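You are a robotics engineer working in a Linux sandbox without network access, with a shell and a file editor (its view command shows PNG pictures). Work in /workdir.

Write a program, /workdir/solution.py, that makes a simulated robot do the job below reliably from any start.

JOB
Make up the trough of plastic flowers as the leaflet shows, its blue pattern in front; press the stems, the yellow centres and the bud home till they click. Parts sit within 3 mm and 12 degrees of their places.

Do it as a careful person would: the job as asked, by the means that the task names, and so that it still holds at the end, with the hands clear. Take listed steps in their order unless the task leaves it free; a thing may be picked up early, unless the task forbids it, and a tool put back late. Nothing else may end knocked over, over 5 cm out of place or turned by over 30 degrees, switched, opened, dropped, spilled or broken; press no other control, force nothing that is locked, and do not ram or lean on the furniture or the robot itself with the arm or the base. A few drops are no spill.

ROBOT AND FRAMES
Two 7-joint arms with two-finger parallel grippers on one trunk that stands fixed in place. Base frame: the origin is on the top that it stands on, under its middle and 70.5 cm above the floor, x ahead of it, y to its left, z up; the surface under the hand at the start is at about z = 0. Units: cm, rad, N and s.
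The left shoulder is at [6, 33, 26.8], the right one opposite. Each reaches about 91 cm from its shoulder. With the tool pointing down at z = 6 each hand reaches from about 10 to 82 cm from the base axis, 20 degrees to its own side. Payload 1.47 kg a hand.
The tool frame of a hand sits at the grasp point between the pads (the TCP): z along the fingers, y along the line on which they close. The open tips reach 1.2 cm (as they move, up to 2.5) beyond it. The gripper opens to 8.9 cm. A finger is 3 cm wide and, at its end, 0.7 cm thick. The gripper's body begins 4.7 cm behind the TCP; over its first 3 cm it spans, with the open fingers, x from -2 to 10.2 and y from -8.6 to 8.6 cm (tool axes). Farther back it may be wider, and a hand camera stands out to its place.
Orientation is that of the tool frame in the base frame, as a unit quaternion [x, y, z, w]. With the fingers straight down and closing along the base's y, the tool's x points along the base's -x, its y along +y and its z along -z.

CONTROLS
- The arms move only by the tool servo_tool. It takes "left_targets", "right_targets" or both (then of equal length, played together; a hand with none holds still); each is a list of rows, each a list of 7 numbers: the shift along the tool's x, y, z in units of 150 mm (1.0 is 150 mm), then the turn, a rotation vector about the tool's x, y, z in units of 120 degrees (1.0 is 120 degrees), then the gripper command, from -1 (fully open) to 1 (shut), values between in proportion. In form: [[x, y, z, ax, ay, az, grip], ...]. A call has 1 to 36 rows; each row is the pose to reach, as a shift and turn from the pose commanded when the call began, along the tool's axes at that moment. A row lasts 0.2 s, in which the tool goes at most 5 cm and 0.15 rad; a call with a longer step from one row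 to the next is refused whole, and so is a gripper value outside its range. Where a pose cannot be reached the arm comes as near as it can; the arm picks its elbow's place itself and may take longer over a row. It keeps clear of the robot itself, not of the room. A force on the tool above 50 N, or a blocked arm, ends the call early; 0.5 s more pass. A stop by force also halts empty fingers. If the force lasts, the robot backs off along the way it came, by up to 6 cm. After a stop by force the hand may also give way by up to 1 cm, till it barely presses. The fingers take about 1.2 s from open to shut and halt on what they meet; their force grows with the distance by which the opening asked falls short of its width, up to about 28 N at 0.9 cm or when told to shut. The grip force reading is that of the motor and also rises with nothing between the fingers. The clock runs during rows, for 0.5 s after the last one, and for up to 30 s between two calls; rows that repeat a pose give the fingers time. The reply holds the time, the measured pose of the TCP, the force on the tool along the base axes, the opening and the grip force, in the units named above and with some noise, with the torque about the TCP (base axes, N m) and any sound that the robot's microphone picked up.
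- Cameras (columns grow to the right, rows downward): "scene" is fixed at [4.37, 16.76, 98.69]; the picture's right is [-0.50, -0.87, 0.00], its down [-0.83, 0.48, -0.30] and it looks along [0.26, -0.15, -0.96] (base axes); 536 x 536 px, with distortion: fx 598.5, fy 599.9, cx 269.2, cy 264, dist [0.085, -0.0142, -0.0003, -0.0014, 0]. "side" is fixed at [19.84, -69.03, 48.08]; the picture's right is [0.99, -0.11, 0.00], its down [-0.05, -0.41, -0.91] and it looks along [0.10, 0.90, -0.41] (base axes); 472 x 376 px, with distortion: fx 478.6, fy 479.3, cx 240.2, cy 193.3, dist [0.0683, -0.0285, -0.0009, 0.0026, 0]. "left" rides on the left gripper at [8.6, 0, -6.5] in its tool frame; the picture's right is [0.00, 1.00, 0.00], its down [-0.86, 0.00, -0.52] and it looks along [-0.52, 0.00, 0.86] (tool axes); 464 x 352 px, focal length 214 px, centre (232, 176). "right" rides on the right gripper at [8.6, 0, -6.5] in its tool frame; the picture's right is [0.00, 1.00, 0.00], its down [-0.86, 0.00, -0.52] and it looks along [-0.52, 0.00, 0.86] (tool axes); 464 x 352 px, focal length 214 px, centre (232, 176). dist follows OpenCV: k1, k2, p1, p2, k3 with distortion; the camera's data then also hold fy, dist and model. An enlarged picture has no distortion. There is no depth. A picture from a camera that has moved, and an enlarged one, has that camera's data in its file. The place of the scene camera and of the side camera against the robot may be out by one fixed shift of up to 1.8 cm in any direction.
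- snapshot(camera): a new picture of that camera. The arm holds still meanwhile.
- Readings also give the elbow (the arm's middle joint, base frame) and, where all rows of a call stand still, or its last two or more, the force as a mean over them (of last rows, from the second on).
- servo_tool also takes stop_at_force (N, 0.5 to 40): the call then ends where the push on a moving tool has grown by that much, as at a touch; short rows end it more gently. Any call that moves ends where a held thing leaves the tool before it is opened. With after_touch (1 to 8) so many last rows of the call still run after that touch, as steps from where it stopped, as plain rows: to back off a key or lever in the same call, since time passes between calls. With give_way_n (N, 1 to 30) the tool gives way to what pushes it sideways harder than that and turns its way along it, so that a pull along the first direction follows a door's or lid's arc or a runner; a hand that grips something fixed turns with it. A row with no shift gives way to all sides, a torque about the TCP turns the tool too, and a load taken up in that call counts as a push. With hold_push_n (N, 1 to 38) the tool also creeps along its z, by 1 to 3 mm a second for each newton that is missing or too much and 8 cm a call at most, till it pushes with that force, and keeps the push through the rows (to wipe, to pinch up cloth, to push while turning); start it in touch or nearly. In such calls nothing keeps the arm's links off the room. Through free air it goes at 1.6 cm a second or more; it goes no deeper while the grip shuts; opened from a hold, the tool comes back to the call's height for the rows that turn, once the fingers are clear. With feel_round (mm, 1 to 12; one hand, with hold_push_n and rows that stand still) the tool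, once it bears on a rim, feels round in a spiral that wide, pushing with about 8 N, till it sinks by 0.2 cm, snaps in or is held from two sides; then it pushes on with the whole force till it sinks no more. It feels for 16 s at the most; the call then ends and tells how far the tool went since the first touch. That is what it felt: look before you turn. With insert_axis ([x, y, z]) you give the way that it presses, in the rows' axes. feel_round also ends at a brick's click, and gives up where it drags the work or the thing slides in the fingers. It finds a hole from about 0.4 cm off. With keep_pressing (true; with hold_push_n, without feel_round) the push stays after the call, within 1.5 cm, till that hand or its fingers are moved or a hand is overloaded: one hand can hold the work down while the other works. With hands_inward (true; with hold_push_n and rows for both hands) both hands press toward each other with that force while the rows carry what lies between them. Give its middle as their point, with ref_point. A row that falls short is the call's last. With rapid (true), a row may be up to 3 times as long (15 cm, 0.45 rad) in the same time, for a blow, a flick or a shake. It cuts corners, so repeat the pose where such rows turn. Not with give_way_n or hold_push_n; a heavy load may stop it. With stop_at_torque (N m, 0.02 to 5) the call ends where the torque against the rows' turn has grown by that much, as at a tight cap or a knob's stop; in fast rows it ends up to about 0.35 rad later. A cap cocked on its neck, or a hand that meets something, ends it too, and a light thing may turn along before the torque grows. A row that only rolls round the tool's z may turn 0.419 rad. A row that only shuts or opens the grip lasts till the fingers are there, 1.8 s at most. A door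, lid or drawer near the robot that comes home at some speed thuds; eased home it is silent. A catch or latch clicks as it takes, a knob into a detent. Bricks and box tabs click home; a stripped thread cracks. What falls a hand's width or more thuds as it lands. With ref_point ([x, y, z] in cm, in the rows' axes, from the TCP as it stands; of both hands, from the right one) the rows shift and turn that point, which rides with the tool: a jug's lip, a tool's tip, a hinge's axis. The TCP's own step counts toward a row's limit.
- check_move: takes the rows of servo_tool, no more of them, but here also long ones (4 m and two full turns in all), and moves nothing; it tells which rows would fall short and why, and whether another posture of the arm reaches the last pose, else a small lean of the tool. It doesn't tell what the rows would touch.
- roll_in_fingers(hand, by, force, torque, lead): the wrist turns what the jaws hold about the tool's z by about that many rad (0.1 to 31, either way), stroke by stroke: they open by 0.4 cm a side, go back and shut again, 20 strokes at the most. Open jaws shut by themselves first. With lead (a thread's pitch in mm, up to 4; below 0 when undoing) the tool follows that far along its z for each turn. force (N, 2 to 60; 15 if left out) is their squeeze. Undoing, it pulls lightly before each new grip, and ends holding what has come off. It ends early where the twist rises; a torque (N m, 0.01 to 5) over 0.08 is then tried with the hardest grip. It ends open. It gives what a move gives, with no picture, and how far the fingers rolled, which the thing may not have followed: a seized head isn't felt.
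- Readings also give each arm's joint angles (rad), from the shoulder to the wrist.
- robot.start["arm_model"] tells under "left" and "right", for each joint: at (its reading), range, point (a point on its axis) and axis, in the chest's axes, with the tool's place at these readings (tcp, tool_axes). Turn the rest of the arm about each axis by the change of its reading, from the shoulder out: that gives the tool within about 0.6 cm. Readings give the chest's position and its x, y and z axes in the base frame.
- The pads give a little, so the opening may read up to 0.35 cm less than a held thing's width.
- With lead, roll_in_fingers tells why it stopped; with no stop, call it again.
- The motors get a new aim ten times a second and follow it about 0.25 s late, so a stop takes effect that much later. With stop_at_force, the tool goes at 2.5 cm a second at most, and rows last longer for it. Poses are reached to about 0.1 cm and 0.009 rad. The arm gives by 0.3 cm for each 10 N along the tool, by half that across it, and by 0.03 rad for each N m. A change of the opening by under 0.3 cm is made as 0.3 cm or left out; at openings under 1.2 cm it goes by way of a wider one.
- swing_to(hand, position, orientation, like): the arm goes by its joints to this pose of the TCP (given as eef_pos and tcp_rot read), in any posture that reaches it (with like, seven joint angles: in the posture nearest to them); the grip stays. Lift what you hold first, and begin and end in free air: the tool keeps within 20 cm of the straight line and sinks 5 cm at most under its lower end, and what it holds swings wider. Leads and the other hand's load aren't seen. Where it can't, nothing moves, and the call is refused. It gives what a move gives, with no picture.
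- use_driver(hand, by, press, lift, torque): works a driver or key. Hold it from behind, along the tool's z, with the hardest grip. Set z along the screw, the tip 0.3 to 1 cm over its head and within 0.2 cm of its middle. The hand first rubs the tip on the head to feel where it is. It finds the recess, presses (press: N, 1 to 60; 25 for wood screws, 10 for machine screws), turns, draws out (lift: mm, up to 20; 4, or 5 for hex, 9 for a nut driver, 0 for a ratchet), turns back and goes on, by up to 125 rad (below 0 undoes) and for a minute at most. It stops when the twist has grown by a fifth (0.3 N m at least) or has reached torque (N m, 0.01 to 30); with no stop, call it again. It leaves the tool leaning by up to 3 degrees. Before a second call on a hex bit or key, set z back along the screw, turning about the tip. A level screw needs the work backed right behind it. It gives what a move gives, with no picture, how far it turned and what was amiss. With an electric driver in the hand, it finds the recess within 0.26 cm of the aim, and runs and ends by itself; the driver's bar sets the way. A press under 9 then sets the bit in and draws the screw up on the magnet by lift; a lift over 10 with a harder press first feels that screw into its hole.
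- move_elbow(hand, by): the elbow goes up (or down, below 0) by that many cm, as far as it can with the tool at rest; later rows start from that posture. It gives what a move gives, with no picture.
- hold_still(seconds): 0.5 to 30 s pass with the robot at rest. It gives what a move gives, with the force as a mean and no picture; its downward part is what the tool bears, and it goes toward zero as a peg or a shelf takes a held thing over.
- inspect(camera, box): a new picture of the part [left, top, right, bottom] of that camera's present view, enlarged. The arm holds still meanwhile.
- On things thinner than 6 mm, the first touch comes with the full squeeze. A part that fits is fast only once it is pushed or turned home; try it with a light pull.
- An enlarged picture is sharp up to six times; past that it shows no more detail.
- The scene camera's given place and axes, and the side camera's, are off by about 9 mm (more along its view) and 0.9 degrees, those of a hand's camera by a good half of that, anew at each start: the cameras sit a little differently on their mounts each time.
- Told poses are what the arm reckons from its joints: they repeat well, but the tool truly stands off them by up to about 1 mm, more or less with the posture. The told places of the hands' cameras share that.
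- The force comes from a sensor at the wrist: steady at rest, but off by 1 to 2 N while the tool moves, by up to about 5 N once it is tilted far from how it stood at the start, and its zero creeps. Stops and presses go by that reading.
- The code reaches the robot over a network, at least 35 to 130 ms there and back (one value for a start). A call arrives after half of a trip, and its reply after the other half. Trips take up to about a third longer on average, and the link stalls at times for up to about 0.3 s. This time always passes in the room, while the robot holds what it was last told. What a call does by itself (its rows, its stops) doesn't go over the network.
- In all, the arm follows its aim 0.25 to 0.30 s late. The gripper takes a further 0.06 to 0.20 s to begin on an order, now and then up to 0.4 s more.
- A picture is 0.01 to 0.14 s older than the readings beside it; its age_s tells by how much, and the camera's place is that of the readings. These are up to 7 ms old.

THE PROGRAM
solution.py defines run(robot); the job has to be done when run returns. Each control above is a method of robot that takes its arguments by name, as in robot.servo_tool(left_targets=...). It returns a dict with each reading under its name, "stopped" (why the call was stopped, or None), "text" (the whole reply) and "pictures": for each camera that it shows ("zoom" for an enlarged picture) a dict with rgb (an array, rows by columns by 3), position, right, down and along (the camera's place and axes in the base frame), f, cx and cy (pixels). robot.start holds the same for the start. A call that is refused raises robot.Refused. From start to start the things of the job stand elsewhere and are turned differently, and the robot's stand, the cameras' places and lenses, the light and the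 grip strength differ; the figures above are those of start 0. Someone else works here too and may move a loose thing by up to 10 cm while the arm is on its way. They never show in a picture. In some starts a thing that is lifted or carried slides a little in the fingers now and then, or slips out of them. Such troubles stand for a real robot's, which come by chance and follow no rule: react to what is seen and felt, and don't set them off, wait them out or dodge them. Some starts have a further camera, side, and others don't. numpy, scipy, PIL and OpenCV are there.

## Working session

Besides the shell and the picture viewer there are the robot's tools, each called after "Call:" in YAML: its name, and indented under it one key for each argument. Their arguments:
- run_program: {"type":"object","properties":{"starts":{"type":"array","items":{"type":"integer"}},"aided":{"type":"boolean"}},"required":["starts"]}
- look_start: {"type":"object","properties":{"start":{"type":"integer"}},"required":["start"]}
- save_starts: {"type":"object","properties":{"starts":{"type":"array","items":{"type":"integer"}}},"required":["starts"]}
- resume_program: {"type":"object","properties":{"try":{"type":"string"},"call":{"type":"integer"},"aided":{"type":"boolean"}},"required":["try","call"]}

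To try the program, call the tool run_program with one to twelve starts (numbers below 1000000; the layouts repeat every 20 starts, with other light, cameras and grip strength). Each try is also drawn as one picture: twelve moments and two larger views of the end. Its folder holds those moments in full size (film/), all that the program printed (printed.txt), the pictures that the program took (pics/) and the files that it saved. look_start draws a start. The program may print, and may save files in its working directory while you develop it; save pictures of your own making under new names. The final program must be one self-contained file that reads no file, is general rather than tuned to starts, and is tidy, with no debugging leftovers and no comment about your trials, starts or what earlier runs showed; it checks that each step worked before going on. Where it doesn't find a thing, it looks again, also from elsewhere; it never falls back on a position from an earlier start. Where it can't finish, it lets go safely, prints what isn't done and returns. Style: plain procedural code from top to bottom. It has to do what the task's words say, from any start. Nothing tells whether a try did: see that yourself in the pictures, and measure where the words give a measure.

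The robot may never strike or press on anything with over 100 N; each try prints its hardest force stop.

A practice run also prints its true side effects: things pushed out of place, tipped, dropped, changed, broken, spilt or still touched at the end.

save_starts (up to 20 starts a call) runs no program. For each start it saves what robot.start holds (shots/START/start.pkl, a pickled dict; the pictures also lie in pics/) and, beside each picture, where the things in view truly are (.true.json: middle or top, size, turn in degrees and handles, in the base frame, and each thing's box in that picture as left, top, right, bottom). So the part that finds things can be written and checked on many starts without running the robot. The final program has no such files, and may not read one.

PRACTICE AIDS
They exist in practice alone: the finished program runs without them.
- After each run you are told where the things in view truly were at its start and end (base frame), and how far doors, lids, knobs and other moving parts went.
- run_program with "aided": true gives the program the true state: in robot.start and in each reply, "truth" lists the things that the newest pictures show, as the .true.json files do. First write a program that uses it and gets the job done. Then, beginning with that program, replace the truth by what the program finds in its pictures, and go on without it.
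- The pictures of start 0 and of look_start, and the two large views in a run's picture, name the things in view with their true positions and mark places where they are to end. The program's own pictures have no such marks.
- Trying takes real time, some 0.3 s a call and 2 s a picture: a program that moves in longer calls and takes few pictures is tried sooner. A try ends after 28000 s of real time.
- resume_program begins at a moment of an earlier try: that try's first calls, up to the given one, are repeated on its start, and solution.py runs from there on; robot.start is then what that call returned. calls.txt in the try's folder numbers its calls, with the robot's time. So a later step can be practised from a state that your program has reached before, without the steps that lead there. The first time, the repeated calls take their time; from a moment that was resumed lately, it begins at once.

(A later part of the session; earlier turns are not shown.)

```bash
cd /workdir && cat src/60_plan.py src/80_job.py
```

```text
# ---------------------------------------------------------------- choosing a hold

# Per kind: the height at which it is held; half the width and half the height of the patch
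# that the pads are to cover there; the sides from which the hand grips it squarely; and how
# far above its seat it may be let go where the fingers have no room.
GRIPS = dict(short=(7.0, 0.5, 1.0, [0], 0), medium=(10.0, 0.5, 1.0, [0], 0), long=(13.0, 0.5, 1.0, [0], 0),
             bud=(16.7, 0.5, 0.5, [0], 1.5), leaf=(1.2, 1.25, 0.25, [0], 3.0), calyx=(1.0, 1.1, 0.25, [18, 54], 0.3),
             large=(1.9, 0.8, 0.5, [0, 30], 0.3), small=(1.55, 0.9, 0.35, [18, 54], 0.9), centre=(1.35, 0.4, 0.35, [0], 0.75))
CLICKING = RODS + ('centre',)
IN_THE_CLEAR = 1.5
LET_GO = 0.45
HARDEST_PUSH = 37


def centred(kind, grasp):
    """The part's pose in the tool frame once the pads have shut on it, and its width between them."""
    cloud = carry(grasp, SHAPES[kind]['cloud'])
    between = cloud[(abs(cloud[:, 0]) < 1.5) & (abs(cloud[:, 2] - 0.45) < 2), 1]
    if not len(between):
        raise Trouble(f'the {kind} is not between the fingers')
    return shifted(grasp, [0, -(between.max() + between.min()) / 2, 0]), np.ptp(between)


def hand_attitudes(kind, rough):
    """Spin, lean and roll of the hand against the part, and their cost. Rough ones only serve to shift a part."""
    square = GRIPS[kind][3]
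    if not rough:
        return [(spin, lean, 0, abs(lean) / 30) for spin, lean in product(square, range(-90, 91, 15))]
    spins = [(spin + off, abs(off) / 6) for spin in square for off in ([0] if kind in CLICKING else [0, -12, 12])]
    spins += [(-24, 4), (24, 4), (90, 6), (75, 7), (105, 7)] * (kind == 'leaf')
    leans = [*range(-180, 180, 15), -22, -8, 8, 22] if kind not in CLICKING else range(-135, 136, 15)
    end_to_end = [(0, 0, 90, 3), (0, 0, -90, 3)] * (kind == 'centre')
    return end_to_end + [(spin, lean, roll, cost + abs(roll) / 5)
                         for (spin, cost), lean, roll in product(spins, leans, [0] if kind in CLICKING else [0, -15, 15])]


@cache
def holds(kind, rough):
    """Ways to hold a part, best first: its pose in the tool frame, its width there and the opening that goes round it."""
    height, wide, high = GRIPS[kind][:3]
    part, found = cKDTree(SHAPES[kind]['cloud']), []
    for spin, lean, roll, cost in hand_attitudes(kind, rough):
        pose = inv(downward(spin, lean, roll)) @ frame([0, 0, -height])
        width = centred(kind, shifted(pose, 1.5 * UP))[1]
        c, s = abs(np.cos(np.radians(lean))), abs(np.sin(np.radians(lean)))
        for (size, beyond, play), side in product(((1, 0.5, 1.2), (1, 0.05, 1.2), (0.7, 0.05, 0.9), (0.35, 0.05, 0.7)), (0, 1, -1)):
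            across, along = size * (wide * c + high * s), size * (wide * s + high * c) + width / 4 * abs(np.sin(np.radians(2 * roll)))
            if side and (across > 1.2 or not lean and abs(roll) < 90):
                continue
            grasp, reached = centred(kind, shifted(pose, [side * (1.5 - across), 0, tip_reach(width) - along - beyond]))
            balls = hand_balls(round(reached + play, 1))
            if reached + play < WIDEST and (part.query(carry(inv(grasp), balls[:, :3]))[0] - balls[:, 3]).min() > 0.15:
                found.append(dict(kind=kind, grasp=grasp, width=reached, open=reached + play,
                                  cost=cost + 8 * (1 - size) + 0.4 * abs(side) + 0.6 * (beyond < 0.1)))
    return sorted(found, key=lambda hold: hold['cost'])


def stances(hold, poses, costs, gap, around):
    """The tool poses that go with these poses of the part and leave the hand room, cheapest first, with their costs."""
    tools = np.array(poses) @ inv(hold['grasp'])
    keep = (tools[:, 2, 2] < 0.1) & (abs(tools[:, 2, 1]) < 0.45)
    if not keep.any():
        return []
    shut = hand_balls(round(hold['width'] - 0.3, 1))
    room = hand_room(tools[keep], np.vstack([hand_balls(round(gap, 1)), shut[shut[:, 2] > 1.5]]), around, 0.8)
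    costs = (costs + 3 * abs(tools[:, 2, 1]))[keep] + 5 * (0.8 - room) ** 2
    return [(costs[k], tools[keep][k]) for k in np.argsort(costs) if room[k] > 0.1]


@cache
def twin_turns(kind):
    """The turns about its bore that leave a part looking the same."""
    return np.array([turned('z', spin) for spin in range(0, 360, SHAPES[kind]['period'])])


def taking_stances(hold, pose, around):
    return stances(hold, pose @ twin_turns(hold['kind']), 0, hold['open'], around)


def seating_stances(hold, goal, around, drop):
    """Stances at which the part is in its seat, or at most drop above it."""
    found, poses = [], goal @ twin_turns(hold['kind'])
    for rise in np.linspace(0, drop, 7 if drop else 1):
        found += stances(hold, frame(rise * UP) @ poses, 3 * rise / (drop + 0.3), hold['width'] + LET_GO, around)
    return sorted(found, key=lambda stance: stance[0])


def free_spots(thing):
    """A few level places with room all round, where a part can be put down and taken anew."""
    size = SHAPES[thing['kind']]['radius']
    grid = carry(NOW['bench'], level_grid((1, 0), (13, 24), 1, 0).reshape(-1, 3))
    rim = ground(grid[:, None] + (size + 1) * np.array([[1, 0, 0], [-1, 0, 0], [0, 1, 0], [0, -1, 0]]))
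    grid[:, 2] = rim[:, 0]
    around = surroundings('left', all_but(thing) + still_to_come(), parked=True)
    flat = cKDTree(points_of(all_but(thing))[:-1, :2]).query(grid[:, :2])[0] - size
    overhead = room_at(grid[:, None] + 14 * UP, np.zeros(1), around, around['robot'][around['others']:], 13)
    score = np.where((np.ptp(rim, axis=1) < 0.1) & (flat > 0.5), np.minimum(flat, 4) + overhead / 2, -99)
    spots = []
    while len(spots) < 4 and score.max() > -99:
        spots.append(grid[score.argmax()])
        score[np.linalg.norm(grid - spots[-1], axis=1) < 9] = -99
    return spots


def resting_stances(hold, spots, around):
    """Stances at which the part touches down on one of the spots, as nearly upright as the hold allows."""
    kind, form = hold['kind'], SHAPES[hold['kind']]
    hinge = unit(hold['grasp'][int(abs(hold['grasp'][1, 2]) < 0.7), :3] * [1, 1, 0])
    poses, costs = [], []
    for slope in range(-90, 91, 15):
        lying = abs(slope) == 90
        if kind in RODS and not lying or kind == 'centre' and abs(slope) > 30 and not lying:
            continue
        pose = frame(axes=Rotation.from_rotvec(np.radians(slope) * hinge).as_matrix()) @ frame(-form['middle'])
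        if -0.45 < (pose @ inv(hold['grasp']))[2, 2]:
            continue
        pose = shifted(pose, -carry(pose, form['points'])[:, 2].min() * UP)
        poses += [frame(spot) @ turn @ pose for spot in spots for turn in twin_turns('centre')[::2]]
        costs += [abs(slope) / (8 if kind == 'centre' else 4)] * (len(poses) - len(costs))
    for rise in (0, 0.3, 0.6) if poses else ():
        found = stances(hold, frame(rise * UP) @ poses, np.array(costs) + 6 * rise, hold['open'], around)
        if found:
            return found
    return []


def way_out(pose, balls, load, around, aslant):
    """Poses by which the hand gets from this one into the clear, with its load or leaving it behind; none if it cannot."""
    left_behind = cKDTree(carry(pose, load[:, :3]))

    def rooms(shifts):
        poses = pose + np.array([frame(by) - np.eye(4) for by in shifts])
        past = (left_behind.query(carry(pose, balls[:, :3]) + shifts[:, None], distance_upper_bound=6)[0] - balls[:, 3]).min(1)
        own, carried = hand_room(poses, balls, around, 1.6), hand_room(poses, load, around, 1.6)
        return np.where(past > -0.05, own, -1), carried, np.min([own, carried, past], axis=0) >= IN_THE_CLEAR

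    for top in (9, 26):
        own, carried, free = rooms(np.arange(top)[:, None] * UP)
        if free.any():
            break
    k = free.argmax()
    best = (own[1:k + 1].min(), [shifted(pose, k * UP)]) if k else (0.1, [])
    if best[1] and best[0] > np.clip(own[0] - 0.1, 0.1, 0.4):
        return best[1]
    best = max(best, (0.1, []), key=lambda way: way[0])
    knees = [k for k in (1, 3, 6) if aslant and own[:k + 1].min() > 0.1 and carried[k] > 0.3]
    for knee, x, y in product(knees, (0, -0.3, 0.3, -0.7, 0.7), (0, -0.3, 0.3, -0.7, 0.7)):
        path = knee * UP + np.arange(1, 15)[:, None] * unit(np.array([x, y, 1]))
        if best[0] < min(0.5, own[1:knee + 1].min() - 0.05) and np.min(rooms(path[1::4])[:2]) > best[0]:
            aside, loaded, free = rooms(path)
            k = free.argmax()
            worst = min(own[1:knee + 1].min(), aside[:k + 1].min(), loaded[:k + 1].min())
            if free.any() and worst > best[0]:
                best = worst, [shifted(pose, knee * UP), shifted(pose, path[k])]
    return best[1]


def roughly(hand, pose):
    return hand, *np.round(pose[:3, :3] * 8).astype(int).ravel(), *np.round(pose[:3, 3] / 3).astype(int)


def best_stance(hand, hold, options, around, known, limit=np.inf, aslant=False):
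    """Of these stances the one that suits the arm best: its cost, and the poses from it out into the clear."""
    best = (limit, [])
    for cost, pose in options:
        if cost + 1 >= best[0]:
            break
        key = roughly(hand, pose)
        if key not in known:
            known[key] = min([99, *best_postures(hand, [shifted(pose, 5 * UP), pose], around)[1]])
            known[key] += NOW['shunned'][key] + NOW['chance'].uniform(0, NOW['whim'])
        if cost + known[key] < min(best[0] - 0.5, 99):
            way = way_out(pose, hand_balls(round(hold['width'] + LET_GO, 1)), load_balls(hold, hold['grasp']), around, aslant)
            if way and len(best_postures(hand, [*way[::-1], pose], around)[0]):
                best = cost + known[key], [pose, *way]
            else:
                known[key] += 4 if known[key] < 12 else 99
    return best


def plan_move(thing, goal, rough, others, near=None):
    """The best hand, hold and way in by which the thing can be brought to the goal; with no goal, to a free spot."""
    arounds = {hand: surroundings(hand, others, parked=True) for hand in HANDS}
    around = dict(arounds['left'], robot=arounds['left']['robot'][arounds['left']['others']:])
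    spots = free_spots(thing) if goal is None else None
    best, known = None, {}
    limit = np.inf
    for hold in holds(thing['kind'], rough):
        if hold['cost'] + 4 >= limit:
            break
        takes = taking_stances(hold, thing['pose'], around)
        if near:
            takes = sorted(((cost + min(apart(pose, tool(near))[1] / 10, 4), pose) for cost, pose in takes), key=lambda stance: stance[0])
        puts = None
        for hand in HANDS:
            base = hold['cost'] + (4 if near else 1) * is_parked(hand)
            first, way = best_stance(hand, hold, takes, arounds[hand], known, limit - base - 1.5, aslant=True)
            if not way:
                continue
            if puts is None:
                puts = resting_stances(hold, spots, around) if goal is None else seating_stances(hold, goal, around, GRIPS[hold['kind']][4])
            second, put = best_stance(hand, hold, puts, arounds[hand], known, limit - base - first)
            if put:
                limit = base + first + second
                best = dict(thing=thing, cost=limit + 15 * (goal is None), hand=hand, hold=hold, way=way, put=put, direct=goal is not None)
    return best


def choose_plan(thing, goal, near=None, others=None):
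    """Straight to the goal where there is one and that can be done; else, and for a centre on its side, to a free spot."""
    routes = [(goal, False)] * (goal is not None) + [(None, False), (None, True)]
    for target, rough in routes[-2:] + routes[:-2] if thing['kind'] == 'centre' and tilt(thing['pose']) > 30 else routes:
        plan = plan_move(thing, target, rough, others or all_but(thing), near)
        if plan:
            return plan
    return None


# ---------------------------------------------------------------- the job

def holding_hand():
    return next((hand for hand in HANDS if ARMS[hand]['load'] is not None), None)


def put_on(hand, hole):
    """Put what the hand holds in its seat and let go."""
    load = ARMS[hand]['load']
    kind, drop = load['kind'], GRIPS[load['kind']][4] + 0.3
    carry_over(hand, seating_stances(load, seat(kind, hole)[0], surroundings(hand, all_but()), drop))
    (measure_holes if kind in RODS else measure_pin)(hand, hole)
    measure_grasp(hand)
    goal, entry = seat(kind, hole)
    options = [(cost + apart(pose, tool(hand))[1] / 3, pose) for cost, pose in seating_stances(load, goal, surroundings(hand, all_but()), drop)
               if apart(pose, tool(hand))[1] < 25]
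    if not options:
        raise Trouble(f'the {kind} has turned in the fingers')
    final = min(options, key=lambda option: option[0])[1]
    raised = (final @ load['grasp'])[2, 3] - goal[2, 3]
    glide(hand, shifted(final, max(tool(hand)[2, 3] - final[2, 3], entry - raised + 1.2) * UP), pace=1.0)
    clicks = NOW['clicks']
    thread(hand, final, entry - raised, entry - raised - (PIN + 0.9 if kind == 'leaf' else 1.0), 7 if kind in CLICKING else 3)
    let_go(hand)
    load.update(hole=hole, pose=goal, presses=0, home=NOW['clicks'] > clicks)
    rise_clear(hand)


def fetch(kind, colour, hole):
    """Get such a part into a hold that suits its seat; returns the hand. A part that lies high is in the way, and goes first."""
    goal = seat(kind, hole)[0]
    parts = [thing for thing in loose_parts() if (thing['kind'], thing['colour']) == (kind, colour)]
    for _ in range(5):
        plans = [plan for plan in (choose_plan(thing, goal) for thing in parts) if plan]
        if not plans:
            raise Trouble(f'no {colour} {kind} is in sight and within reach')
        plan = pick_up(min(plans, key=lambda plan: plan['cost'] - 4 * middle_of(plan['thing'])[2]), goal)
        if plan['direct']:
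            return plan['hand']
        put_down(plan['hand'])
        parts = [plan['thing']]
    raise Trouble(f'the {colour} {kind} could not be got into a hold that suits its place')


def bring_out(thing):
    """Move a part to a free spot while that can be done: a centre, to stand it up; any part that the flowers would put out of reach."""
    turn = max(k for k, line in enumerate(LEAFLET) if line[0] == thing['kind'])
    gone = [kind for kind, _, _ in LEAFLET[:turn] if kind != thing['kind']]
    while not thing.get('handy') and thing.setdefault('moves', 0) < 4:
        then = [other for other in all_but(thing) if 'hole' in other or other['kind'] not in gone] + still_to_come(LEAFLET[:turn])
        thing['handy'] = (thing['kind'] != 'centre' or tilt(thing['pose']) < 30) and bool(choose_plan(thing, None, others=then))
        plan = None if thing['handy'] else choose_plan(thing, None)
        if not plan:
            return
        thing['moves'] += 1
        hand = pick_up(plan, None)['hand']
        put_down(hand)
        examine(hand, thing)


def fit_part(kind, colour, hole):
    """Do one line of the leaflet, or what is left of it. A part that sits badly counts as loose again, if a hand can get it."""
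    if not in_place(kind, hole):
        put_on(holding_hand() or fetch(kind, colour, hole), hole)
    thing = in_place(kind, hole)
    if kind not in RODS and not sits_well(min(HANDS, key=is_parked), thing):
        if choose_plan(thing, None):
            del thing['hole']
            raise Trouble(f'the {colour} {kind} does not sit as it should')
        print(f'The {colour} {kind} of hole {hole + 1} may not sit as it should, and no hand can get at it.')
    if kind in CLICKING and not thing['home']:
        press(thing)


def take_stock():
    """Look over the whole bench anew: drop what is no longer where it was, and search for what is missing."""
    views = []
    for hand in HANDS[::-1]:
        places = go_to_lookouts(hand)
        if ARMS[hand]['load'] is None:
            set_gap(hand, WIDEST)
        for x, y in places:
            glide(hand, lookout(hand, x, y))
            views.append(look(hand, half_of_bench(hand, x), 0))
    trough = the_trough()
    pose, score = find_trough(views, points_of(seated()))
    pose = min((pose, pose @ turned('z', 180)), key=lambda twin: apart(twin, trough['pose'])[1])
    note('trough', pose[:3, 3], heading(pose), score, trough['pose'][:3, 3])
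    if score > 13 and np.dot(apart(pose, trough['pose']), [1, 0.15]) > 0.9:
        move_things([trough, *seated()], trough['pose'], pose)
    for thing in loose_parts():
        blind, others = without(views, thing['colour'], thing)
        share = fit(SHAPES[thing['kind']], thing['colour'], thing['pose'], blind, others, doubt=(0.1, 0.1, 0.1, 3, 3, 3), reaches=(0.3, 0.2))[1]
        if share < 0.35:
            note('gone', thing['kind'], thing['colour'], share)
            forget(thing)
    known = len(THINGS)
    find_rods(views)
    find_parts(views)
    note('found', [(thing['kind'], thing['colour'], middle_of(thing), round(tilt(thing['pose']))) for thing in THINGS[known:]], missing())


def recover(line, failures):
    """Get clear after a setback. A part that is wanted stays in the hand for a second try."""
    for hand in HANDS:
        if ARMS[hand]['load'] is not None and not gripping(hand):
            forget(ARMS[hand]['load'])
            ARMS[hand]['load'] = None
        rise_clear(hand)
        load = ARMS[hand]['load']
        if load is not None and load['kind'] not in RODS and (failures % 2 == 0 or (load['kind'], load['colour']) != line[:2]):
            put_down(hand)
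    if missing() or failures > 1:
        take_stock()


def do_line(line):
    """Try a line of the leaflet till it is done, or has failed too often; returns which."""
    for failures in range(7):
        NOW['whim'] = 2. * max(failures - 1, 0)
        try:
            if failures:
                recover(line, failures)
            if failures < 3 and not holding_hand() and not in_place(line[0], line[2]):
                for thing in loose_parts():
                    if thing['kind'] not in RODS + line[:1]:
                        bring_out(thing)
            fit_part(*line)
            return True
        except SETBACKS as trouble:
            note('TROUBLE', trouble)
            print(f'{line[1]} {line[0]}: {trouble}')
    return False


def find_everything():
    """Survey the bench, anew and from other places if that fails."""
    for failures in range(4):
        NOW['whim'] = 2. * failures
        try:
            survey()
            break
        except SETBACKS as trouble:
            note('TROUBLE', trouble)
            print(f'survey: {trouble}')
    else:
        raise Trouble('the things on the bench were not found')
    note('missing', missing())
    if missing():
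        NOW['whim'] = 4.
        with suppress(*SETBACKS):
            take_stock()


def leave_off():
    """Set down whatever is still held, on a free spot or else straight below, and take the hands away."""
    for hand in HANDS:
        with suppress(*SETBACKS):
            rise_clear(hand)
            if ARMS[hand]['load'] is not None:
                put_down(hand)
        if ARMS[hand]['load'] is not None:
            for _ in range(5):
                if slide(hand, -10 * UP, pace=0.4, stop_at_force=3)['stopped']:
                    break
            let_go(hand)
            slide(hand, 10 * UP, pace=1.0, stop_at_force=8)
    for hand in HANDS:
        with suppress(*SETBACKS):
            park(hand)


def run(robot):
    for state in (NOW, ARMS, THINGS):
        state.clear()
    NOW.update(robot=robot, read=robot.start, settled=True, clicks=0, whim=0., shunned=Counter(), chance=np.random.default_rng(0))
    done = []
    try:
        get_ready()
        find_everything()
        for k, line in enumerate(LEAFLET):
            if all(below in done for below in LEAFLET[:k] if below[2] == line[2]):
                done += [line] * do_line(line)
                if holding_hand():
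                    leave_off()
        leave_off()
    except SETBACKS as trouble:
        print(f'Stopped: {trouble}.')
    for kind, colour, hole in LEAFLET:
        if (kind, colour, hole) not in done:
            print(f'Not done: the {colour} {kind} of hole {hole + 1}.')
```

```bash
cd /workdir && cat src/70_handle.py; cat dev/lib.py dev/log.py dev/t11.py dev/tr.py dev/ov.py
```

```text
# ---------------------------------------------------------------- close looks

def move_things(things, old, new):
    step = new @ inv(old)
    for thing in things:
        thing['pose'] = step @ thing['pose']


def vantages(hand, points, colour, ignored):
    """Two shifts of the hand from which its camera sees the points well and from different sides."""
    start, load = tool(hand), ARMS[hand]['load']
    around, middle = surroundings(hand, all_but()), points.mean(0)
    across = unit(start[:3, 1] * [1, 1, 0])
    shifts = np.array([a * across + b * np.cross(across, UP) + c * UP for a, b, c in product(range(-9, 10, 3), range(-12, 13, 4), (0, 3, 7))])
    shifts = shifts[hand_room([shifted(start, by) for by in shifts], carried_balls(hand), around, 1.5) > 1.2]
    things = [thing for thing in all_but(*ignored) if np.linalg.norm(middle_of(thing) - middle) < 28]
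    others, twins = points_of(things), points_of([thing for thing in things if thing['colour'] == colour])
    held = np.zeros((0, 3)) if load is None else carry(start @ load['grasp'], SHAPES[load['kind']]['cloud'])
    scores, sights = [], []
    for by in shifts:
        view = view_from(hand, shifted(start, by))
        lens = eye(view)[:3, 3]
        seen = in_sight(view, points, np.vstack([others, held + by, lens + 0.4 * (twins - lens)])) & within(view, pixels(view, points)[0], 25)
        scores.append(seen.mean() - 0.012 * abs(np.linalg.norm(middle - lens) - 13) - 0.006 * np.linalg.norm(by))
        sights.append(unit(middle - lens))
    pairs = sorted(combinations(np.argsort(scores)[-60:], 2),
                   key=lambda pair: -sum(scores[k] for k in pair) - 1.2 * min(np.linalg.norm(sights[pair[0]] - sights[pair[1]]), 0.55))
    free = cache(lambda k: can_glide(hand, [shifted(start, shifts[k])], around))
    return next(([shifts[k] for k in pair] for pair in pairs if all(map(free, pair))), [np.zeros(3)])


def look_round(hand, points, colour, ignored=(), margin=1.2, watched=None):
    """Enlarged views of the points from two sides; the hand comes back to where it was."""
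    start, views = tool(hand), []
    watched = points if watched is None else watched
    for by in vantages(hand, watched[::len(watched) // 60 + 1], colour, ignored):
        if views and not can_glide(hand, [shifted(start, by)], surroundings(hand, all_but())):
            glide(hand, start, pace=2)
        glide(hand, shifted(start, by), pace=2)
        check_grip(hand)
        views.append(look(hand, points, margin))
    glide(hand, start, pace=2)
    return views


def examine(hand, thing):
    """Measure a loose part closely where it was last seen, and make sure that it is still there."""
    kind, colour, form = thing['kind'], thing['colour'], SHAPES[thing['kind']]
    points = points_of([thing])[:-1]
    points = points[points[:, 2] > ground(points) - 0.1]
    views = look_round(hand, points, colour, [thing])
    blind, others = without(views, colour, thing)
    if kind in RODS and tilt(thing['pose']) < 20:
        pose, share = fit(form, colour, thing['pose'], blind, others, doubt=(0.3, 0.3, 0.2, 2, 2, 15), reaches=(0.5, 0.3, 0.2, 0.12, 0.08))
    elif points[:, 2].min() > BOARD_TOP + SOIL + 1:
        pose, share = fit(form, colour, thing['pose'], views, others, doubt=(0.2, 0.2, 0.2, 5, 5, 15), reaches=NEAR, any_edge=True)
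    else:
        pose, share = settled(kind, colour, thing['pose'], blind, others)
        if share < 0.85 or kind == 'centre':
            pose, share = max((pose, share), identify([kind], colour, middle_of(thing), blind, others)[1:], key=lambda result: result[1])
    note('examine', thing, pose, share, blind)
    if share < 0.6:
        forget(thing)
        raise Trouble(f'the {colour} {kind} is not where it was')
    thing['pose'] = pose


def sits_well(hand, thing):
    """Look at a part that has been put in its place, and tell whether it is well within the leaflet's limits."""
    kind, colour, hole = thing['kind'], thing['colour'], thing['hole']
    goal, entry = seat(kind, hole)
    views, others = look_round(hand, points_of([thing])[:-1], colour, [thing]), points_of(all_but(thing))
    pose, share = on_stem(kind, colour, hole, views, others, [0], [0])
    if share < 0.8:
        other, found = on_stem(kind, colour, hole, views, others, np.arange(0, entry + 0.6, 0.5), range(0, SHAPES[kind]['period'], 15))
        pose, share = (other, found) if found > share + 0.08 else (pose, share)
    note('examine', thing, pose, share, views)
    if share < 0.5:
        forget(thing)
        raise Trouble(f'the {colour} {kind} is not in its place')
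    thing['pose'], off = pose, inv(goal) @ pose
    note('seat', thing, goal)
    return abs(off[2, 3]) < 0.3 + 0.2 * (kind in CLICKING) and tilt(off) < 10 and abs(wrapped(heading(off), SHAPES[kind]['period'])) < 9


def measure_holes(hand, hole):
    """Bring the trough's pose up to date from the rings round its empty holes, above all this one."""
    trough = the_trough()
    guess, empty = trough['pose'], [k for k in range(len(HOLES)) if not seated(k)]
    ring = level_grid(carry(guess, HOLES[hole])[:2], (1.1, 1.1), 0.55, guess[2, 3] + SOIL + 0.4).reshape(-1, 3)
    views = look_round(hand, carry(guess, HOLES[empty]), None, margin=2.8, watched=ring)
    seen = [(view, k, spot) for view in views for k, spot in ring_spots(view, guess) if k in empty]
    if hole not in [k for _, k, _ in seen]:
        raise Trouble('the hole in the trough was not found')

    def misses(x):
        pose = nudged(guess, np.r_[x[:3], 0, 0, x[3]])
        gaps = [(pixels(view, carry(pose, HOLES[k]))[0] - spot) / view['f'] * (1500 if k == hole else 400) for view, k, spot in seen]
        return np.r_[np.ravel(gaps), x / [2, 2, 0.1, 0.02]]

    solved = least_squares(misses, np.zeros(4), loss='soft_l1')
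    note('holes', trough, nudged(guess, np.r_[solved.x[:3], 0, 0, solved.x[3]]), abs(solved.fun).max(), views)
    move_things([trough, *seated()], guess, nudged(guess, np.r_[solved.x[:3], 0, 0, solved.x[3]]))


def measure_pin(hand, hole):
    """Bring the pose of this hole's stem, and of what is on it, up to date from the pin at its top."""
    stem = seated(hole)[0]
    form = SHAPES[stem['kind']]
    top = frame(form['height'] * UP)
    pin = carry(stem['pose'] @ top, np.linspace(0, -2, 12)[:, None] * UP)
    views, others = without(look_round(hand, pin, 'green', [stem], margin=2.2), 'green', stem)
    pose, share = fit(form, 'green', stem['pose'], views, others, doubt=(0.3, 0.3, 0.15, 0.2, 0.2, 0.01), pivot=top,
                      reaches=(0.5, 0.3, 0.2, 0.12, 0.08))
    note('pin', stem, pose, share, views)
    if share < 0.4:
        raise Trouble('the top of the stem was not found')
    move_things(seated(hole), stem['pose'] @ top, frame((pose @ top)[:3, 3], stem['pose'][:3, :3]))


def measure_grasp(hand):
    """See how the part sits in the fingers now. The grip squashes a leaf a little; any part may have slid down or swivelled."""
    check_grip(hand)
    load = ARMS[hand]['load']
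    kind, colour, taken = load['kind'], load['colour'], load['taken']
    rod, down = kind in RODS, -tool(hand)[2, :3] * [1, 0, 1]
    squash = np.clip(opening(hand) / load['width'], 0.7, 1) if kind == 'leaf' else 1
    form = dict(SHAPES[kind], points=carry(inv(taken) @ frame(axes=np.diag([1, squash, 1])) @ taken, SHAPES[kind]['points']))
    pivot = inv(taken) @ frame(carry(taken, GRIPS[kind][0] * UP)) @ turned('y', np.degrees(np.arctan2(down[0], down[2])))

    def seen(guesses, doubt):
        view = look(hand, np.vstack([carry(tool(hand) @ guess, form['points']) for guess in guesses]))
        views = [in_tool(blind_to(view, [thing for thing in all_but() if thing['colour'] == colour]))]
        manner = {} if rod else dict(reaches=NEAR, stretch=0.02, any_edge=True)
        return max(((*fit(form, colour, guess, views, doubt=doubt, pivot=pivot, **manner), views) for guess in guesses), key=lambda result: result[1])

    sideways = 0.03 if kind in CLICKING else 0.1
    grasp, share, views = seen([taken], (0.03, sideways, 0.1, 0.5, 3, 3) if rod else (0.01, sideways, 0.1, 0.5, 0.3, 8))
    note('grasp', dict(load, pose=load['grasp']), grasp, share, views, form)
    if share < (0.93 if rod else 0.85):
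        slides = product(np.arange(0, 6, 0.7), [0]) if rod else product(np.arange(0, 1.7, 0.4), (0, -15, 15, -30, 30, -50, 50))
        pose, found, views = seen([taken @ pivot @ frame(drop * UP) @ turned('y', swivel) @ inv(pivot) for drop, swivel in slides],
                                  (0.1, sideways, 0.3, 0.5, 4 if rod else 10, 8))
        note('grasp', dict(load, pose=load['grasp']), pose, found, views, form)
        if found > max(share + 0.07, 0.55 if rod else 0.75):
            grasp, share, load['taken'] = pose, found, pose
    if share < (0.25 if rod else 0.5):
        raise Trouble(f'the {colour} {kind} is not in the fingers as it should be')
    load['grasp'] = grasp if share > (0.5 if rod else 0.7) else taken


# ---------------------------------------------------------------- picking up and putting in place

def rise_clear(hand):
    """Go straight up till the hand and what it holds are in the clear."""
    rises = np.arange(0, 21.)
    room = hand_room([shifted(tool(hand), rise * UP) for rise in rises], carried_balls(hand), surroundings(hand, all_but()), IN_THE_CLEAR)
    rise = rises[room.argmax()]
    if rise:
        slide(hand, min(rise, 2) * UP, pace=0.5, stop_at_force=15)
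    if rise > 2:
        slide(hand, (rise - 2) * UP, pace=1.0)


def hover(hand, poses, gap=None):
    """Go to the first of the poses that lead to a stance. A stance that the robot then declines is left out of later plans."""
    reached = go_to(hand, poses, gap)
    if not reached:
        NOW['shunned'][roughly(hand, poses[-1])] += 99
    return reached


def pick_up(plan, goal):
    """Take a part as planned, or as a close look at it shows to be better; returns the plan that was followed."""
    thing, near = plan['thing'], None
    for _ in range(6):
        hand, hold, (pose, *way) = plan['hand'], plan['hold'], plan['way']
        if (hand == near and apart(tool(hand), way[-1])[1] < 35 and can_glide(hand, way[-1:], surroundings(hand, all_but()), 0.6)
                and in_reach(hand, [*way[::-1], pose])):
            break
        near = hand if hover(hand, [*way[::-1], pose], hold['open']) else None
        if near:
            examine(hand, thing)
        plan = choose_plan(thing, goal, near)
        if not plan:
            raise Trouble(f"there is no hold for the {thing['colour']} {thing['kind']}")
    else:
        raise Trouble(f"no hold for the {thing['kind']} could be settled on")
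    ARMS[hand]['gap'] = hold['open']
    glide(hand, way[-1], pace=2, rest=2)
    for stop, pace in [(stop, 0.5) for stop in way[:-1]] + [(shifted(pose, UP), 0.5), (pose, 0.2)]:
        if glide(hand, stop, pace=pace, stop_at_force=5)['stopped'] and apart(tool(hand), pose)[0] > 0.25:
            NOW['shunned'][roughly(hand, pose)] += 8
            raise Trouble(f"the fingers met something on their way to the {thing['kind']}")
    if apart(tool(hand), pose)[0] > 0.4:
        NOW['shunned'][roughly(hand, pose)] += 99
        raise Trouble(f"the {hand} hand fell short of the {thing['kind']}")
    set_gap(hand, 0 if thing['kind'] in CLICKING else hold['width'] - 0.55)
    if not gripping(hand) and ARMS[hand]['gap']:
        set_gap(hand, ARMS[hand]['gap'] - 0.35)
    grasp = centred(thing['kind'], inv(tool(hand)) @ thing['pose'])[0]
    note('grip', hand, plan, thing)
    thing.update(grasp=grasp, taken=grasp, handy=False, width=hold['width'], open=hold['open'])
    ARMS[hand]['load'] = thing
    for stop in way:
        glide(hand, stop, pace=0.5, stop_at_force=15)
    measure_grasp(hand)
    rise_clear(hand)
    return plan


def carry_over(hand, options):
    """Bring what the hand holds to hang over the best of these stances, and return that stance."""
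    load, around = ARMS[hand]['load'], surroundings(hand, all_but())
    for _ in range(4):
        way = best_stance(hand, load, options, around, {})[1]
        if not way:
            break
        poses = [shifted(way[0], rise * UP) for rise in np.arange(0, way[1][2, 3] - way[0][2, 3] + 4.1)]
        if hover(hand, [poses[hand_room(poses, carried_balls(hand), around, IN_THE_CLEAR).argmax()], *way[::-1]]):
            return way[0]
    raise Trouble(f"the {load['kind']} cannot be brought to its place in this hold")


def let_go(hand):
    """Open as far as there is room for, up to the opening that went round the part."""
    load, around = ARMS[hand]['load'], surroundings(hand, all_but())
    gaps = np.linspace(load['open'], load['width'] + LET_GO, 4)
    load['pose'] = tool(hand) @ load['grasp']
    set_gap(hand, next((gap for gap in gaps if hand_room([tool(hand)], hand_balls(gap), around)[0] > 0.2), gaps[-1]))
    ARMS[hand]['load'] = None


def put_down(hand):
    """Put what the hand holds on a free spot, upright if the hold allows."""
    load = ARMS[hand]['load']
    kind = load['kind']
    pose = carry_over(hand, resting_stances(load, free_spots(load), surroundings(hand, all_but())))
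    glide(hand, shifted(pose, UP), pace=0.5, stop_at_force=4)
    glide(hand, shifted(pose, -0.1 * UP), pace=0.1, stop_at_force=2.5)
    let_go(hand)
    if tilt(load['pose']) < (45 if kind in CLICKING else 100):
        load['pose'] = resting(kind, frame(load['pose'][:3, 3]) @ turned('z', heading(load['pose'])))
    note('down', hand, load)
    rise_clear(hand)


def thread(hand, final, entry, well_on, push):
    """Lower the held part over its pin or into its hole, which it meets at the height entry above the final pose.

    Where it catches, it is lifted a little and tried again slightly aside; below well_on it finds its own way.
    """
    along = unit(np.cross(final[:3, 1], UP))
    height = entry + 0.5
    for a, b in ((0, 0), (1, 0), (-1, 0), (0, 1), (0, -1), (1, 1), (-1, -1), (1, -1), (-1, 1), (2, 0), (-2, 0)):
        aim = shifted(final, (0.14 if height > entry else 0.07) * (a * along + b * np.cross(along, UP)))
        glide(hand, shifted(aim, height * UP), pace=0.5, stop_at_force=5, rest=2)
        for depth, pace in ((max(height - 1.3, -0.1), 0.1), (-0.1, 0.25)):
            if tool(hand)[2, 3] - final[2, 3] > depth + 0.1 and glide(hand, shifted(aim, depth * UP), pace=pace, stop_at_force=push)['stopped']:
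                break
        left = tool(hand)[2, 3] - final[2, 3]
        note('thread', hand, (a, b), left, entry, aim)
        if left < 0.35 or max(left, height - 0.5) < well_on:
            return
        height = left + 0.5
        slide(hand, 0.5 * UP)
    raise Trouble('the part does not go on')


def push_home(hand):
    """Push straight down in short steps, against the arm's sideways give, till there is a click; returns whether there was."""
    start, before, clicks = tool(hand), force(hand)[2], NOW['clicks']
    for steps in range(16):
        if NOW['clicks'] > clicks or force(hand)[2] - before > HARDEST_PUSH or start[2, 3] - tool(hand)[2, 3] > 1.0:
            break
        slide(hand, (start - tool(hand))[:3, 3] * [0.8, 0.8, 0] - 0.28 * UP)
    note('push', hand, start, before, steps, NOW['clicks'] > clicks)
    for _ in range(3):
        if force(hand)[2] - before > 4:
            slide(hand, (start - tool(hand))[:3, 3] * [1, 1, 0] + 0.055 * (force(hand)[2] - before) * UP)
    return NOW['clicks'] > clicks


def press(thing):
    """Press a stem, a centre or the bud with the shut finger tips till it clicks, or has thrice not given way any further."""
    head = frame(-SHAPES['centre']['height'] * UP)
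    top = frame(carry(thing['pose'], SHAPES[thing['kind']]['height'] * UP)) @ head
    hold = dict(kind='centre', grasp=frame(tip_reach(0) * UP) @ inv(downward(0)) @ head, width=0.3, open=0.3)
    plans = []
    for hand in HANDS:
        around = surroundings(hand, all_but(thing), parked=True)
        cost, way = best_stance(hand, hold, taking_stances(hold, top, around), around, {})
        plans.append((cost + 4 * is_parked(hand), hand, way))
    _, hand, way = min(plans, key=lambda plan: plan[0])
    if not way:
        raise Trouble(f"no hand can get on top of the {thing['kind']}")
    pose = way[0]
    if not hover(hand, [shifted(pose, 3 * UP), pose], 0):
        raise Trouble(f"the {hand} hand cannot get on top of the {thing['kind']}")
    for rise, pace in ((0.9, 0.5), (-1.0, 0.15)):
        if glide(hand, shifted(pose, rise * UP), pace=pace, stop_at_force=3)['stopped']:
            break
    touch = tool(hand)[2, 3] - pose[2, 3]
    note('touch', round(touch, 2), force(hand))
    if -0.6 < touch < (FOOT_DEPTH if thing['kind'] in RODS else 0.6):
        thing['presses'] += touch < 0.3
        thing['home'] = push_home(hand) or thing['presses'] > 2
    slide(hand, 4 * UP, pace=1.0)
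    if touch <= -0.6:
        forget(thing)
    if not thing['home']:
        raise Trouble(f"the {thing['kind']} has not clicked home")
    thing['pose'] = seat(thing['kind'], thing['hole'])[0]
import sys,os,pickle,json,time
os.chdir('/workdir')
def load_src(*names):
    for n in names: exec(compile(open(f'src/{n}.py').read(),n,'exec'),globals())
import glob
load_src(*[os.path.basename(f)[:-3] for f in sorted(glob.glob('src/*.py'))])
np.set_printoptions(suppress=True,linewidth=200,precision=3)
CAL={'left':([-0.137,0.599,-0.192],[-0.289,0.195,-0.317]),'right':([-0.548,0.447,0.88],[-0.203,-0.086,-0.054])}
def setup(n=0):
    st=pickle.load(open(f'shots/{n}/start.pkl','rb'));NOW['read']=st;read_arms(st)
    for h in HANDS:
        ARMS[h]['cast']=colour_cast(st['pictures'][h]['rgb'])
        if n==0: ARMS[h]['mount']=frame(LENS[:3,:3].T@CAL[h][0],Rotation.from_rotvec(np.radians(CAL[h][1])).as_matrix())
    return st
def V(d):
    if 'rgb' not in d: d['rgb']=cv2.imdecode(d['jpg'],1)
    NOW['read']=d['read'];return as_view(d,d['hand'])
def draw(view,form,pose,colour=None,others=(),k=1.0,gam=0.8,text=''):
    im=(255*(np.clip(view['smooth'][:,:,::-1],0,255)/255)**gam).astype(np.uint8);im=cv2.resize(im,None,fx=k,fy=k,interpolation=cv2.INTER_CUBIC)
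    pts=carry(pose,outline(view,form,pose,600)[0])
    if len(pts):
        fr=in_sight(view,pts,others)
        for u,f in zip(pixels(view,pts)[0],fr): cv2.circle(im,tuple(np.round(((u+.5)*k-.5)*8).astype(int).tolist()),4,(255,255,255) if f else (255,0,0),-1,cv2.LINE_AA,3)
    cv2.putText(im,text,(3,14),0,0.5,(0,255,255),1)
    return im
def sheet(ims,cols,out='dev/v.png'):
    H=max(i.shape[0] for i in ims);W=max(i.shape[1] for i in ims)
    ims=[np.pad(i,((0,H-i.shape[0]),(0,W-i.shape[1]),(0,0))) for i in ims]
    while len(ims)%cols: ims.append(ims[0]*0)
    cv2.imwrite(out,np.vstack([np.hstack(ims[j:j+cols]) for j in range(0,len(ims),cols)]))
def ps(p): return f"{p[:3,3]} tilt {tilt(p):.1f} hd {heading(p):.1f}"
def truth(n):
    d={}
    for f in glob.glob(f'shots/{n}/pics/*.true.json'):
        for t in json.load(open(f))['things']: d[(t['name'],tuple(t['centre']))]=t
    return list(d.values())
def true_bench(n):
    t=[t for t in truth(n) if t['name']=='long green stem'][0]['centre'];return np.array([t[0]-13.5,t[1]+2.5])
def setup(n=0):
    st=pickle.load(open(f'shots/{n}/start.pkl','rb'));NOW['read']=st;read_arms(st);NOW['bench']=frame([*true_bench(n),0])
    for h in HANDS:
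        ARMS[h]['cast']=colour_cast(st['pictures'][h]['rgb']);ARMS[h]['view']=as_view(st['pictures'][h],h)
        if n==0: ARMS[h]['mount']=frame(LENS[:3,:3].T@MIX[h][0],Rotation.from_rotvec(np.radians(MIX[h][1])).as_matrix())
    return st
MIX={'left':([-0.094,0.567,-0.048],[-0.402,0.253,-0.485]),'right':([-0.517,0.302,0.951],[-0.248,0.145,0.015])}
def survey_log(n):
    setup(n%20);L=pickle.load(open(sorted(glob.glob(f'runs/01[789]_start{n}/log.pkl'))[-1],'rb'))
    for h in HANDS: ARMS[h]['mount'],ARMS[h]['cast']=L[-1][h]
    vs=[V(d) for d in L[:-1]];NOW['unknown']=[]
    return vs,[vs[k] for k in(1,4,6,8,12,15,17,19)]
DEBUG=1
def replay(run):
    """log of a run: returns (pictures, end); call at(entry) to restore the things"""
    d=run if '/' in str(run) else os.path.dirname(sorted(glob.glob(f'runs/*_start{run}/log.pkl'))[-1])
    n=int(d.split('start')[-1]);setup(n%20);L=pickle.load(open(d+'/log.pkl','rb'));E=L[-1]
    for h in HANDS: ARMS[h]['mount'],ARMS[h]['cast']=E['arms'][h]
    NOW.update(bench=E['bench'],unknown=[],clicks=0,whim=0.,chance=np.random.default_rng(0))
    NOW['shunned']=Counter();choose_parking()
    return L[:-1],E
def surroundings0(hand):
    import copy
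    return surroundings(hand,[])
def at(L,e,count):
    THINGS[:]=[dict(t) for t in e['things']]
    for h in HANDS:
        ARMS[h]['load']=None
        if e['load'][h]: ARMS[h]['load']=next(t for t in THINGS if t['kind']==e['load'][h]['kind'] and np.allclose(t['pose'],e['load'][h]['pose']))
    return [V(d) for d in L[e['n']-count:e['n']]]
def note(*a): pass
def calls(E,t0,t1): return [c for c in E['calls'] if t0<=c[2]['time']<=t1]
def things_at(E,t):
    e=([v for v in E['views'] if v['time']<=t] or E['views'][:1])[-1]
    THINGS[:]=[dict(x) for x in e['things']]
    for h in HANDS: ARMS[h]['load']=None
def tru(L,t,name=''):
    d=[d for d in L if d['read']['time']<=t and d.get('truth')][-1]
    return d['read']['time'],[(x['name'],x['centre'],x['yaw'],x['tilt']) for x in d['truth'] if name in x['name']]

import pickle,time
LOG=[];CALLS=[];_order=order
def order(control,**a):
    try: r=_order(control,**a)
    except Trouble as e:
        say('REFUSED',str(e)[:330],*([joints_now(a['hand']),np.array(a['like'])] if 'like' in a else []));raise
    if 'left_eef_pos' in r: CALLS.append((control,a,{k:v for k,v in r.items() if k not in('pictures','truth','arm_model')}))
    extra=[l for l in r.get('text','').split('\n') if l and not l.startswith(('left_','right_','chest','time','left joints','right joints','heard','picture','zoom'))]
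    if control=='swing_to' and (r['stopped'] or abs(joints_now(a['hand'])-a['like']).max()>0.25): say('SWING',r['stopped'],joints_now(a['hand']),np.array(a['like']))
    extra=[l for l in extra if 'hardest' not in l and 'so far' not in l]
    if control=='check_move' and 'short' in r['text']: say('CHECK',r['text'][:200],tool(list(a)[0][:-8])[:3,3])
    if control=='swing_to': NOW['swings']=NOW.get('swings',0)+1
    if control=='servo_tool' and extra and not (r['stopped'] and 'force' in r['stopped'] and 'stop_at_force' in a): say('TEXT',r['stopped'],str(extra)[:260])
    if any(l.startswith('heard') for l in r.get('text','').split('\n')): say([l for l in r['text'].split('\n') if l.startswith('heard')])
    if control in('snapshot','inspect'):
        d=dict(list(r['pictures'].values())[0] if control=='snapshot' else r['pictures']['zoom']);d['tag']=NOW.get('tag','');d['hand']=a['camera'];d['truth']=r.get('truth')
        d['read']={k:v for k,v in NOW['read'].items() if k not in('pictures','text','truth','arm_model')}
        d['jpg']=cv2.imencode('.jpg',d.pop('rgb'),[1,97,cv2.IMWRITE_JPEG_SAMPLING_FACTOR,cv2.IMWRITE_JPEG_SAMPLING_FACTOR_444])[1];LOG.append(d)
    return r
def dump(): pickle.dump(LOG,open('log.pkl','wb'))
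def attempt(f,*a,**k):
    try: f(*a,**k);return True
    except Trouble as e: print('FAIL',str(e)[:200])
def brief(tag,hand):
    r=NOW['read'];extra=[l for l in r['text'].split('\n') if l and not l.startswith(('left_','right_','chest','time','left joints','right joints','stopped in'))]
    print(tag,round(r['time'],1),np.array(r[hand+'_eef_pos']),'F',np.array(r[hand+'_contact_force']),'gap',round(r[hand+'_finger_gap'],2),r[hand+'_grasp_force'],(r['stopped'] or '')[:40],extra or '')
def watch(hand,P,dist,yaw,lean,up=-8.):
    R=downward(yaw,lean);a=np.radians(31.2+up);pose=shifted(R,np.array(P)-carry(R,[8.6,0,-6.5]+dist*np.array([-np.sin(a),0,np.cos(a)])))
    if hand_room([pose],carried_balls(hand),surroundings(hand,all_but()))[0]<1: raise Trouble('no room')
    go_to(hand,[pose])
np.set_printoptions(suppress=True,linewidth=200,precision=2)
NOTES=open('notes.txt','w') if __import__('os').getcwd()!='/workdir' else None
VIEWS=[]
def say(*a): print(f"{NOW['read']['time']:.0f}",*a,file=NOTES,flush=True)
def _lean(P): return round(np.degrees(np.arctan2(P[2,0],-P[2,2])))
def _yaw(P): return round(np.degrees(np.arctan2(P[0,1],-P[1,1])))%360
def _shot(tag,views,form,pose,old):
    ims=[]
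    for v in views:
        im=np.ascontiguousarray(np.clip(v['smooth'][:,:,::-1],0,255).astype(np.uint8))
        if 'blind' in v: im[::3,::3][v['blind'][::3,::3]>0]=(255,0,0)
        for u in pixels(v,carry(pose,outline(v,form,pose,160)[0]))[0]: cv2.circle(im,tuple(np.round(u*8).astype(int).tolist()),6,(255,255,255),-1,cv2.LINE_AA,3)
        cv2.putText(im,f"{NOW['read']['time']:.0f} {tag}",(3,14),0,0.5,(0,255,255),1);ims.append(im)
    for k,im in enumerate(ims): cv2.imwrite(f"n_{NOW['read']['time']:06.1f}_{tag.split()[0]}_{k}.jpg",im)
    VIEWS.append(dict(tag=tag,time=NOW['read']['time'],n=len(LOG),pose=pose,old=old,things=[{k:v for k,v in t.items()} for t in THINGS],load={h:ARMS[h]['load'] and dict(ARMS[h]['load']) for h in HANDS}))
def note(what,*a):
    if what in('examine','pin','holes','grasp'):
        t,pose,share,views=a[:4];tag=f"{what}-{t['kind']} s{share:.2f}"
        if pose is None: say(tag);return
        m=SHAPES[t['kind']]['middle'] if what!='pin' else SHAPES[t['kind']]['height']*UP
        if what=='grasp': m=0*m
        d=carry(pose,m)-carry(t['pose'],m);r=np.degrees(Rotation.from_matrix(pose[:3,:3]@t['pose'][:3,:3].T).as_rotvec())
        say(tag,carry(pose,m),'d',d,'r',r.round(0),f"T{tilt(pose):.0f}" if what=='examine' else f"gap {opening(views[0]['hand'])}" if what=='grasp' else '');_shot(tag,views,a[4] if len(a)>4 else SHAPES[t['kind']],pose,t['pose'])
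    elif what=='grip':
        h,p,t=a;say('GRIP',t['kind'],t['colour'],h,f"c{p['cost']:.0f} lean {_lean(tool(h))} yaw {_yaw(tool(h))} w{p['hold']['width']:.2f} gap {opening(h)} F{NOW['read'][h+'_grasp_force']}",force(h),'off',(tool(h)-p['way'][0])[:3,3],'seat' if p['direct'] else 'stage')
    elif what=='thread':
        h,o,left,entry,aim=a;say('thread',o,f'left {left:.2f} entry {entry:.2f} lean {_lean(aim)} yaw {_yaw(aim)}','off',(tool(h)-aim)[:2,3],force(h))
    elif what=='push':
        h,s,b,n,c=a;say('push',n,c,force(h),(tool(h)-s)[:3,3])
    elif what=='down':
        h,t=a;say('down',t['pose'][:3,3],f'lean {_lean(tool(h))} yaw {_yaw(tool(h))}',force(h))
    elif what=='seat':
        t,g=a;o=inv(g)@t['pose'];say('SEAT',t['kind'],t['hole'],o[:3,3],f"T{tilt(o):.0f} spin {wrapped(heading(o),SHAPES[t['kind']]['period']):.0f}",t.get('home'))
    elif what=='TROUBLE' and not isinstance(a[0],Trouble): say(what,__import__('traceback').format_exc()[-700:])
    else: say(what,*a)
def finish():
    LOG.append(dict(tag='end',arms={h:(ARMS[h]['mount'],ARMS[h].get('cast')) for h in HANDS},bench=NOW.get('bench'),views=VIEWS,things=THINGS,calls=CALLS));dump()
import traceback
_run=run
def run(robot):
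    try: _run(robot);say('END swings',NOW.get('swings'))
    except Exception: say(traceback.format_exc()[-900:]);print(traceback.format_exc()[-300:])
    finally: finish()
import sys,glob,re
# tr.py run [before] : troubles with context
for d in sorted(glob.glob(f'/workdir/runs/{sys.argv[1]}_start*')):
    L=open(d+'/notes.txt').read().split('\n');n=int(sys.argv[2]) if len(sys.argv)>2 else 0
    print('==',d[-3:],L[-2][:60]);last=None
    for k,l in enumerate(L):
        if re.search('TROUBLE|REFUSED|TEXT|CHECK|thud|Error|crack',l):
            t=l.split(' ',1)[-1][:40]
            if t!=last:
                for m in L[max(k-n,0):k]: print('      ',m[:150])
                print(l[:200])
            last=t
import sys,glob,cv2,numpy as np,re
# ov.py folder t0 t1 [cols] [scale] [regex]
d=sys.argv[1];d=d if '/' in d else sorted(glob.glob(f'/workdir/runs/*_start{d}'))[-1]
t0,t1=float(sys.argv[2]),float(sys.argv[3]);cols=int(sys.argv[4]) if len(sys.argv)>4 else 3;sc=float(sys.argv[5]) if len(sys.argv)>5 else 1;rx=sys.argv[6] if len(sys.argv)>6 else ''
ims=[cv2.resize(cv2.imread(f),None,fx=sc,fy=sc,interpolation=cv2.INTER_AREA if sc<1 else cv2.INTER_CUBIC) for f in sorted(glob.glob(d+'/n_*.jpg')) if t0<=float(f.split('/n_')[1][:6])<=t1 and re.search(rx,f.split('/')[-1])]
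H=max(i.shape[0] for i in ims);W=max(i.shape[1] for i in ims)
ims=[np.pad(i,((0,H-i.shape[0]),(0,W-i.shape[1]),(0,0))) for i in ims]
while len(ims)%cols: ims.append(ims[0]*0)
cv2.imwrite('/workdir/dev/v.png',np.vstack([np.hstack(ims[j:j+cols]) for j in range(0,len(ims),cols)]))
```

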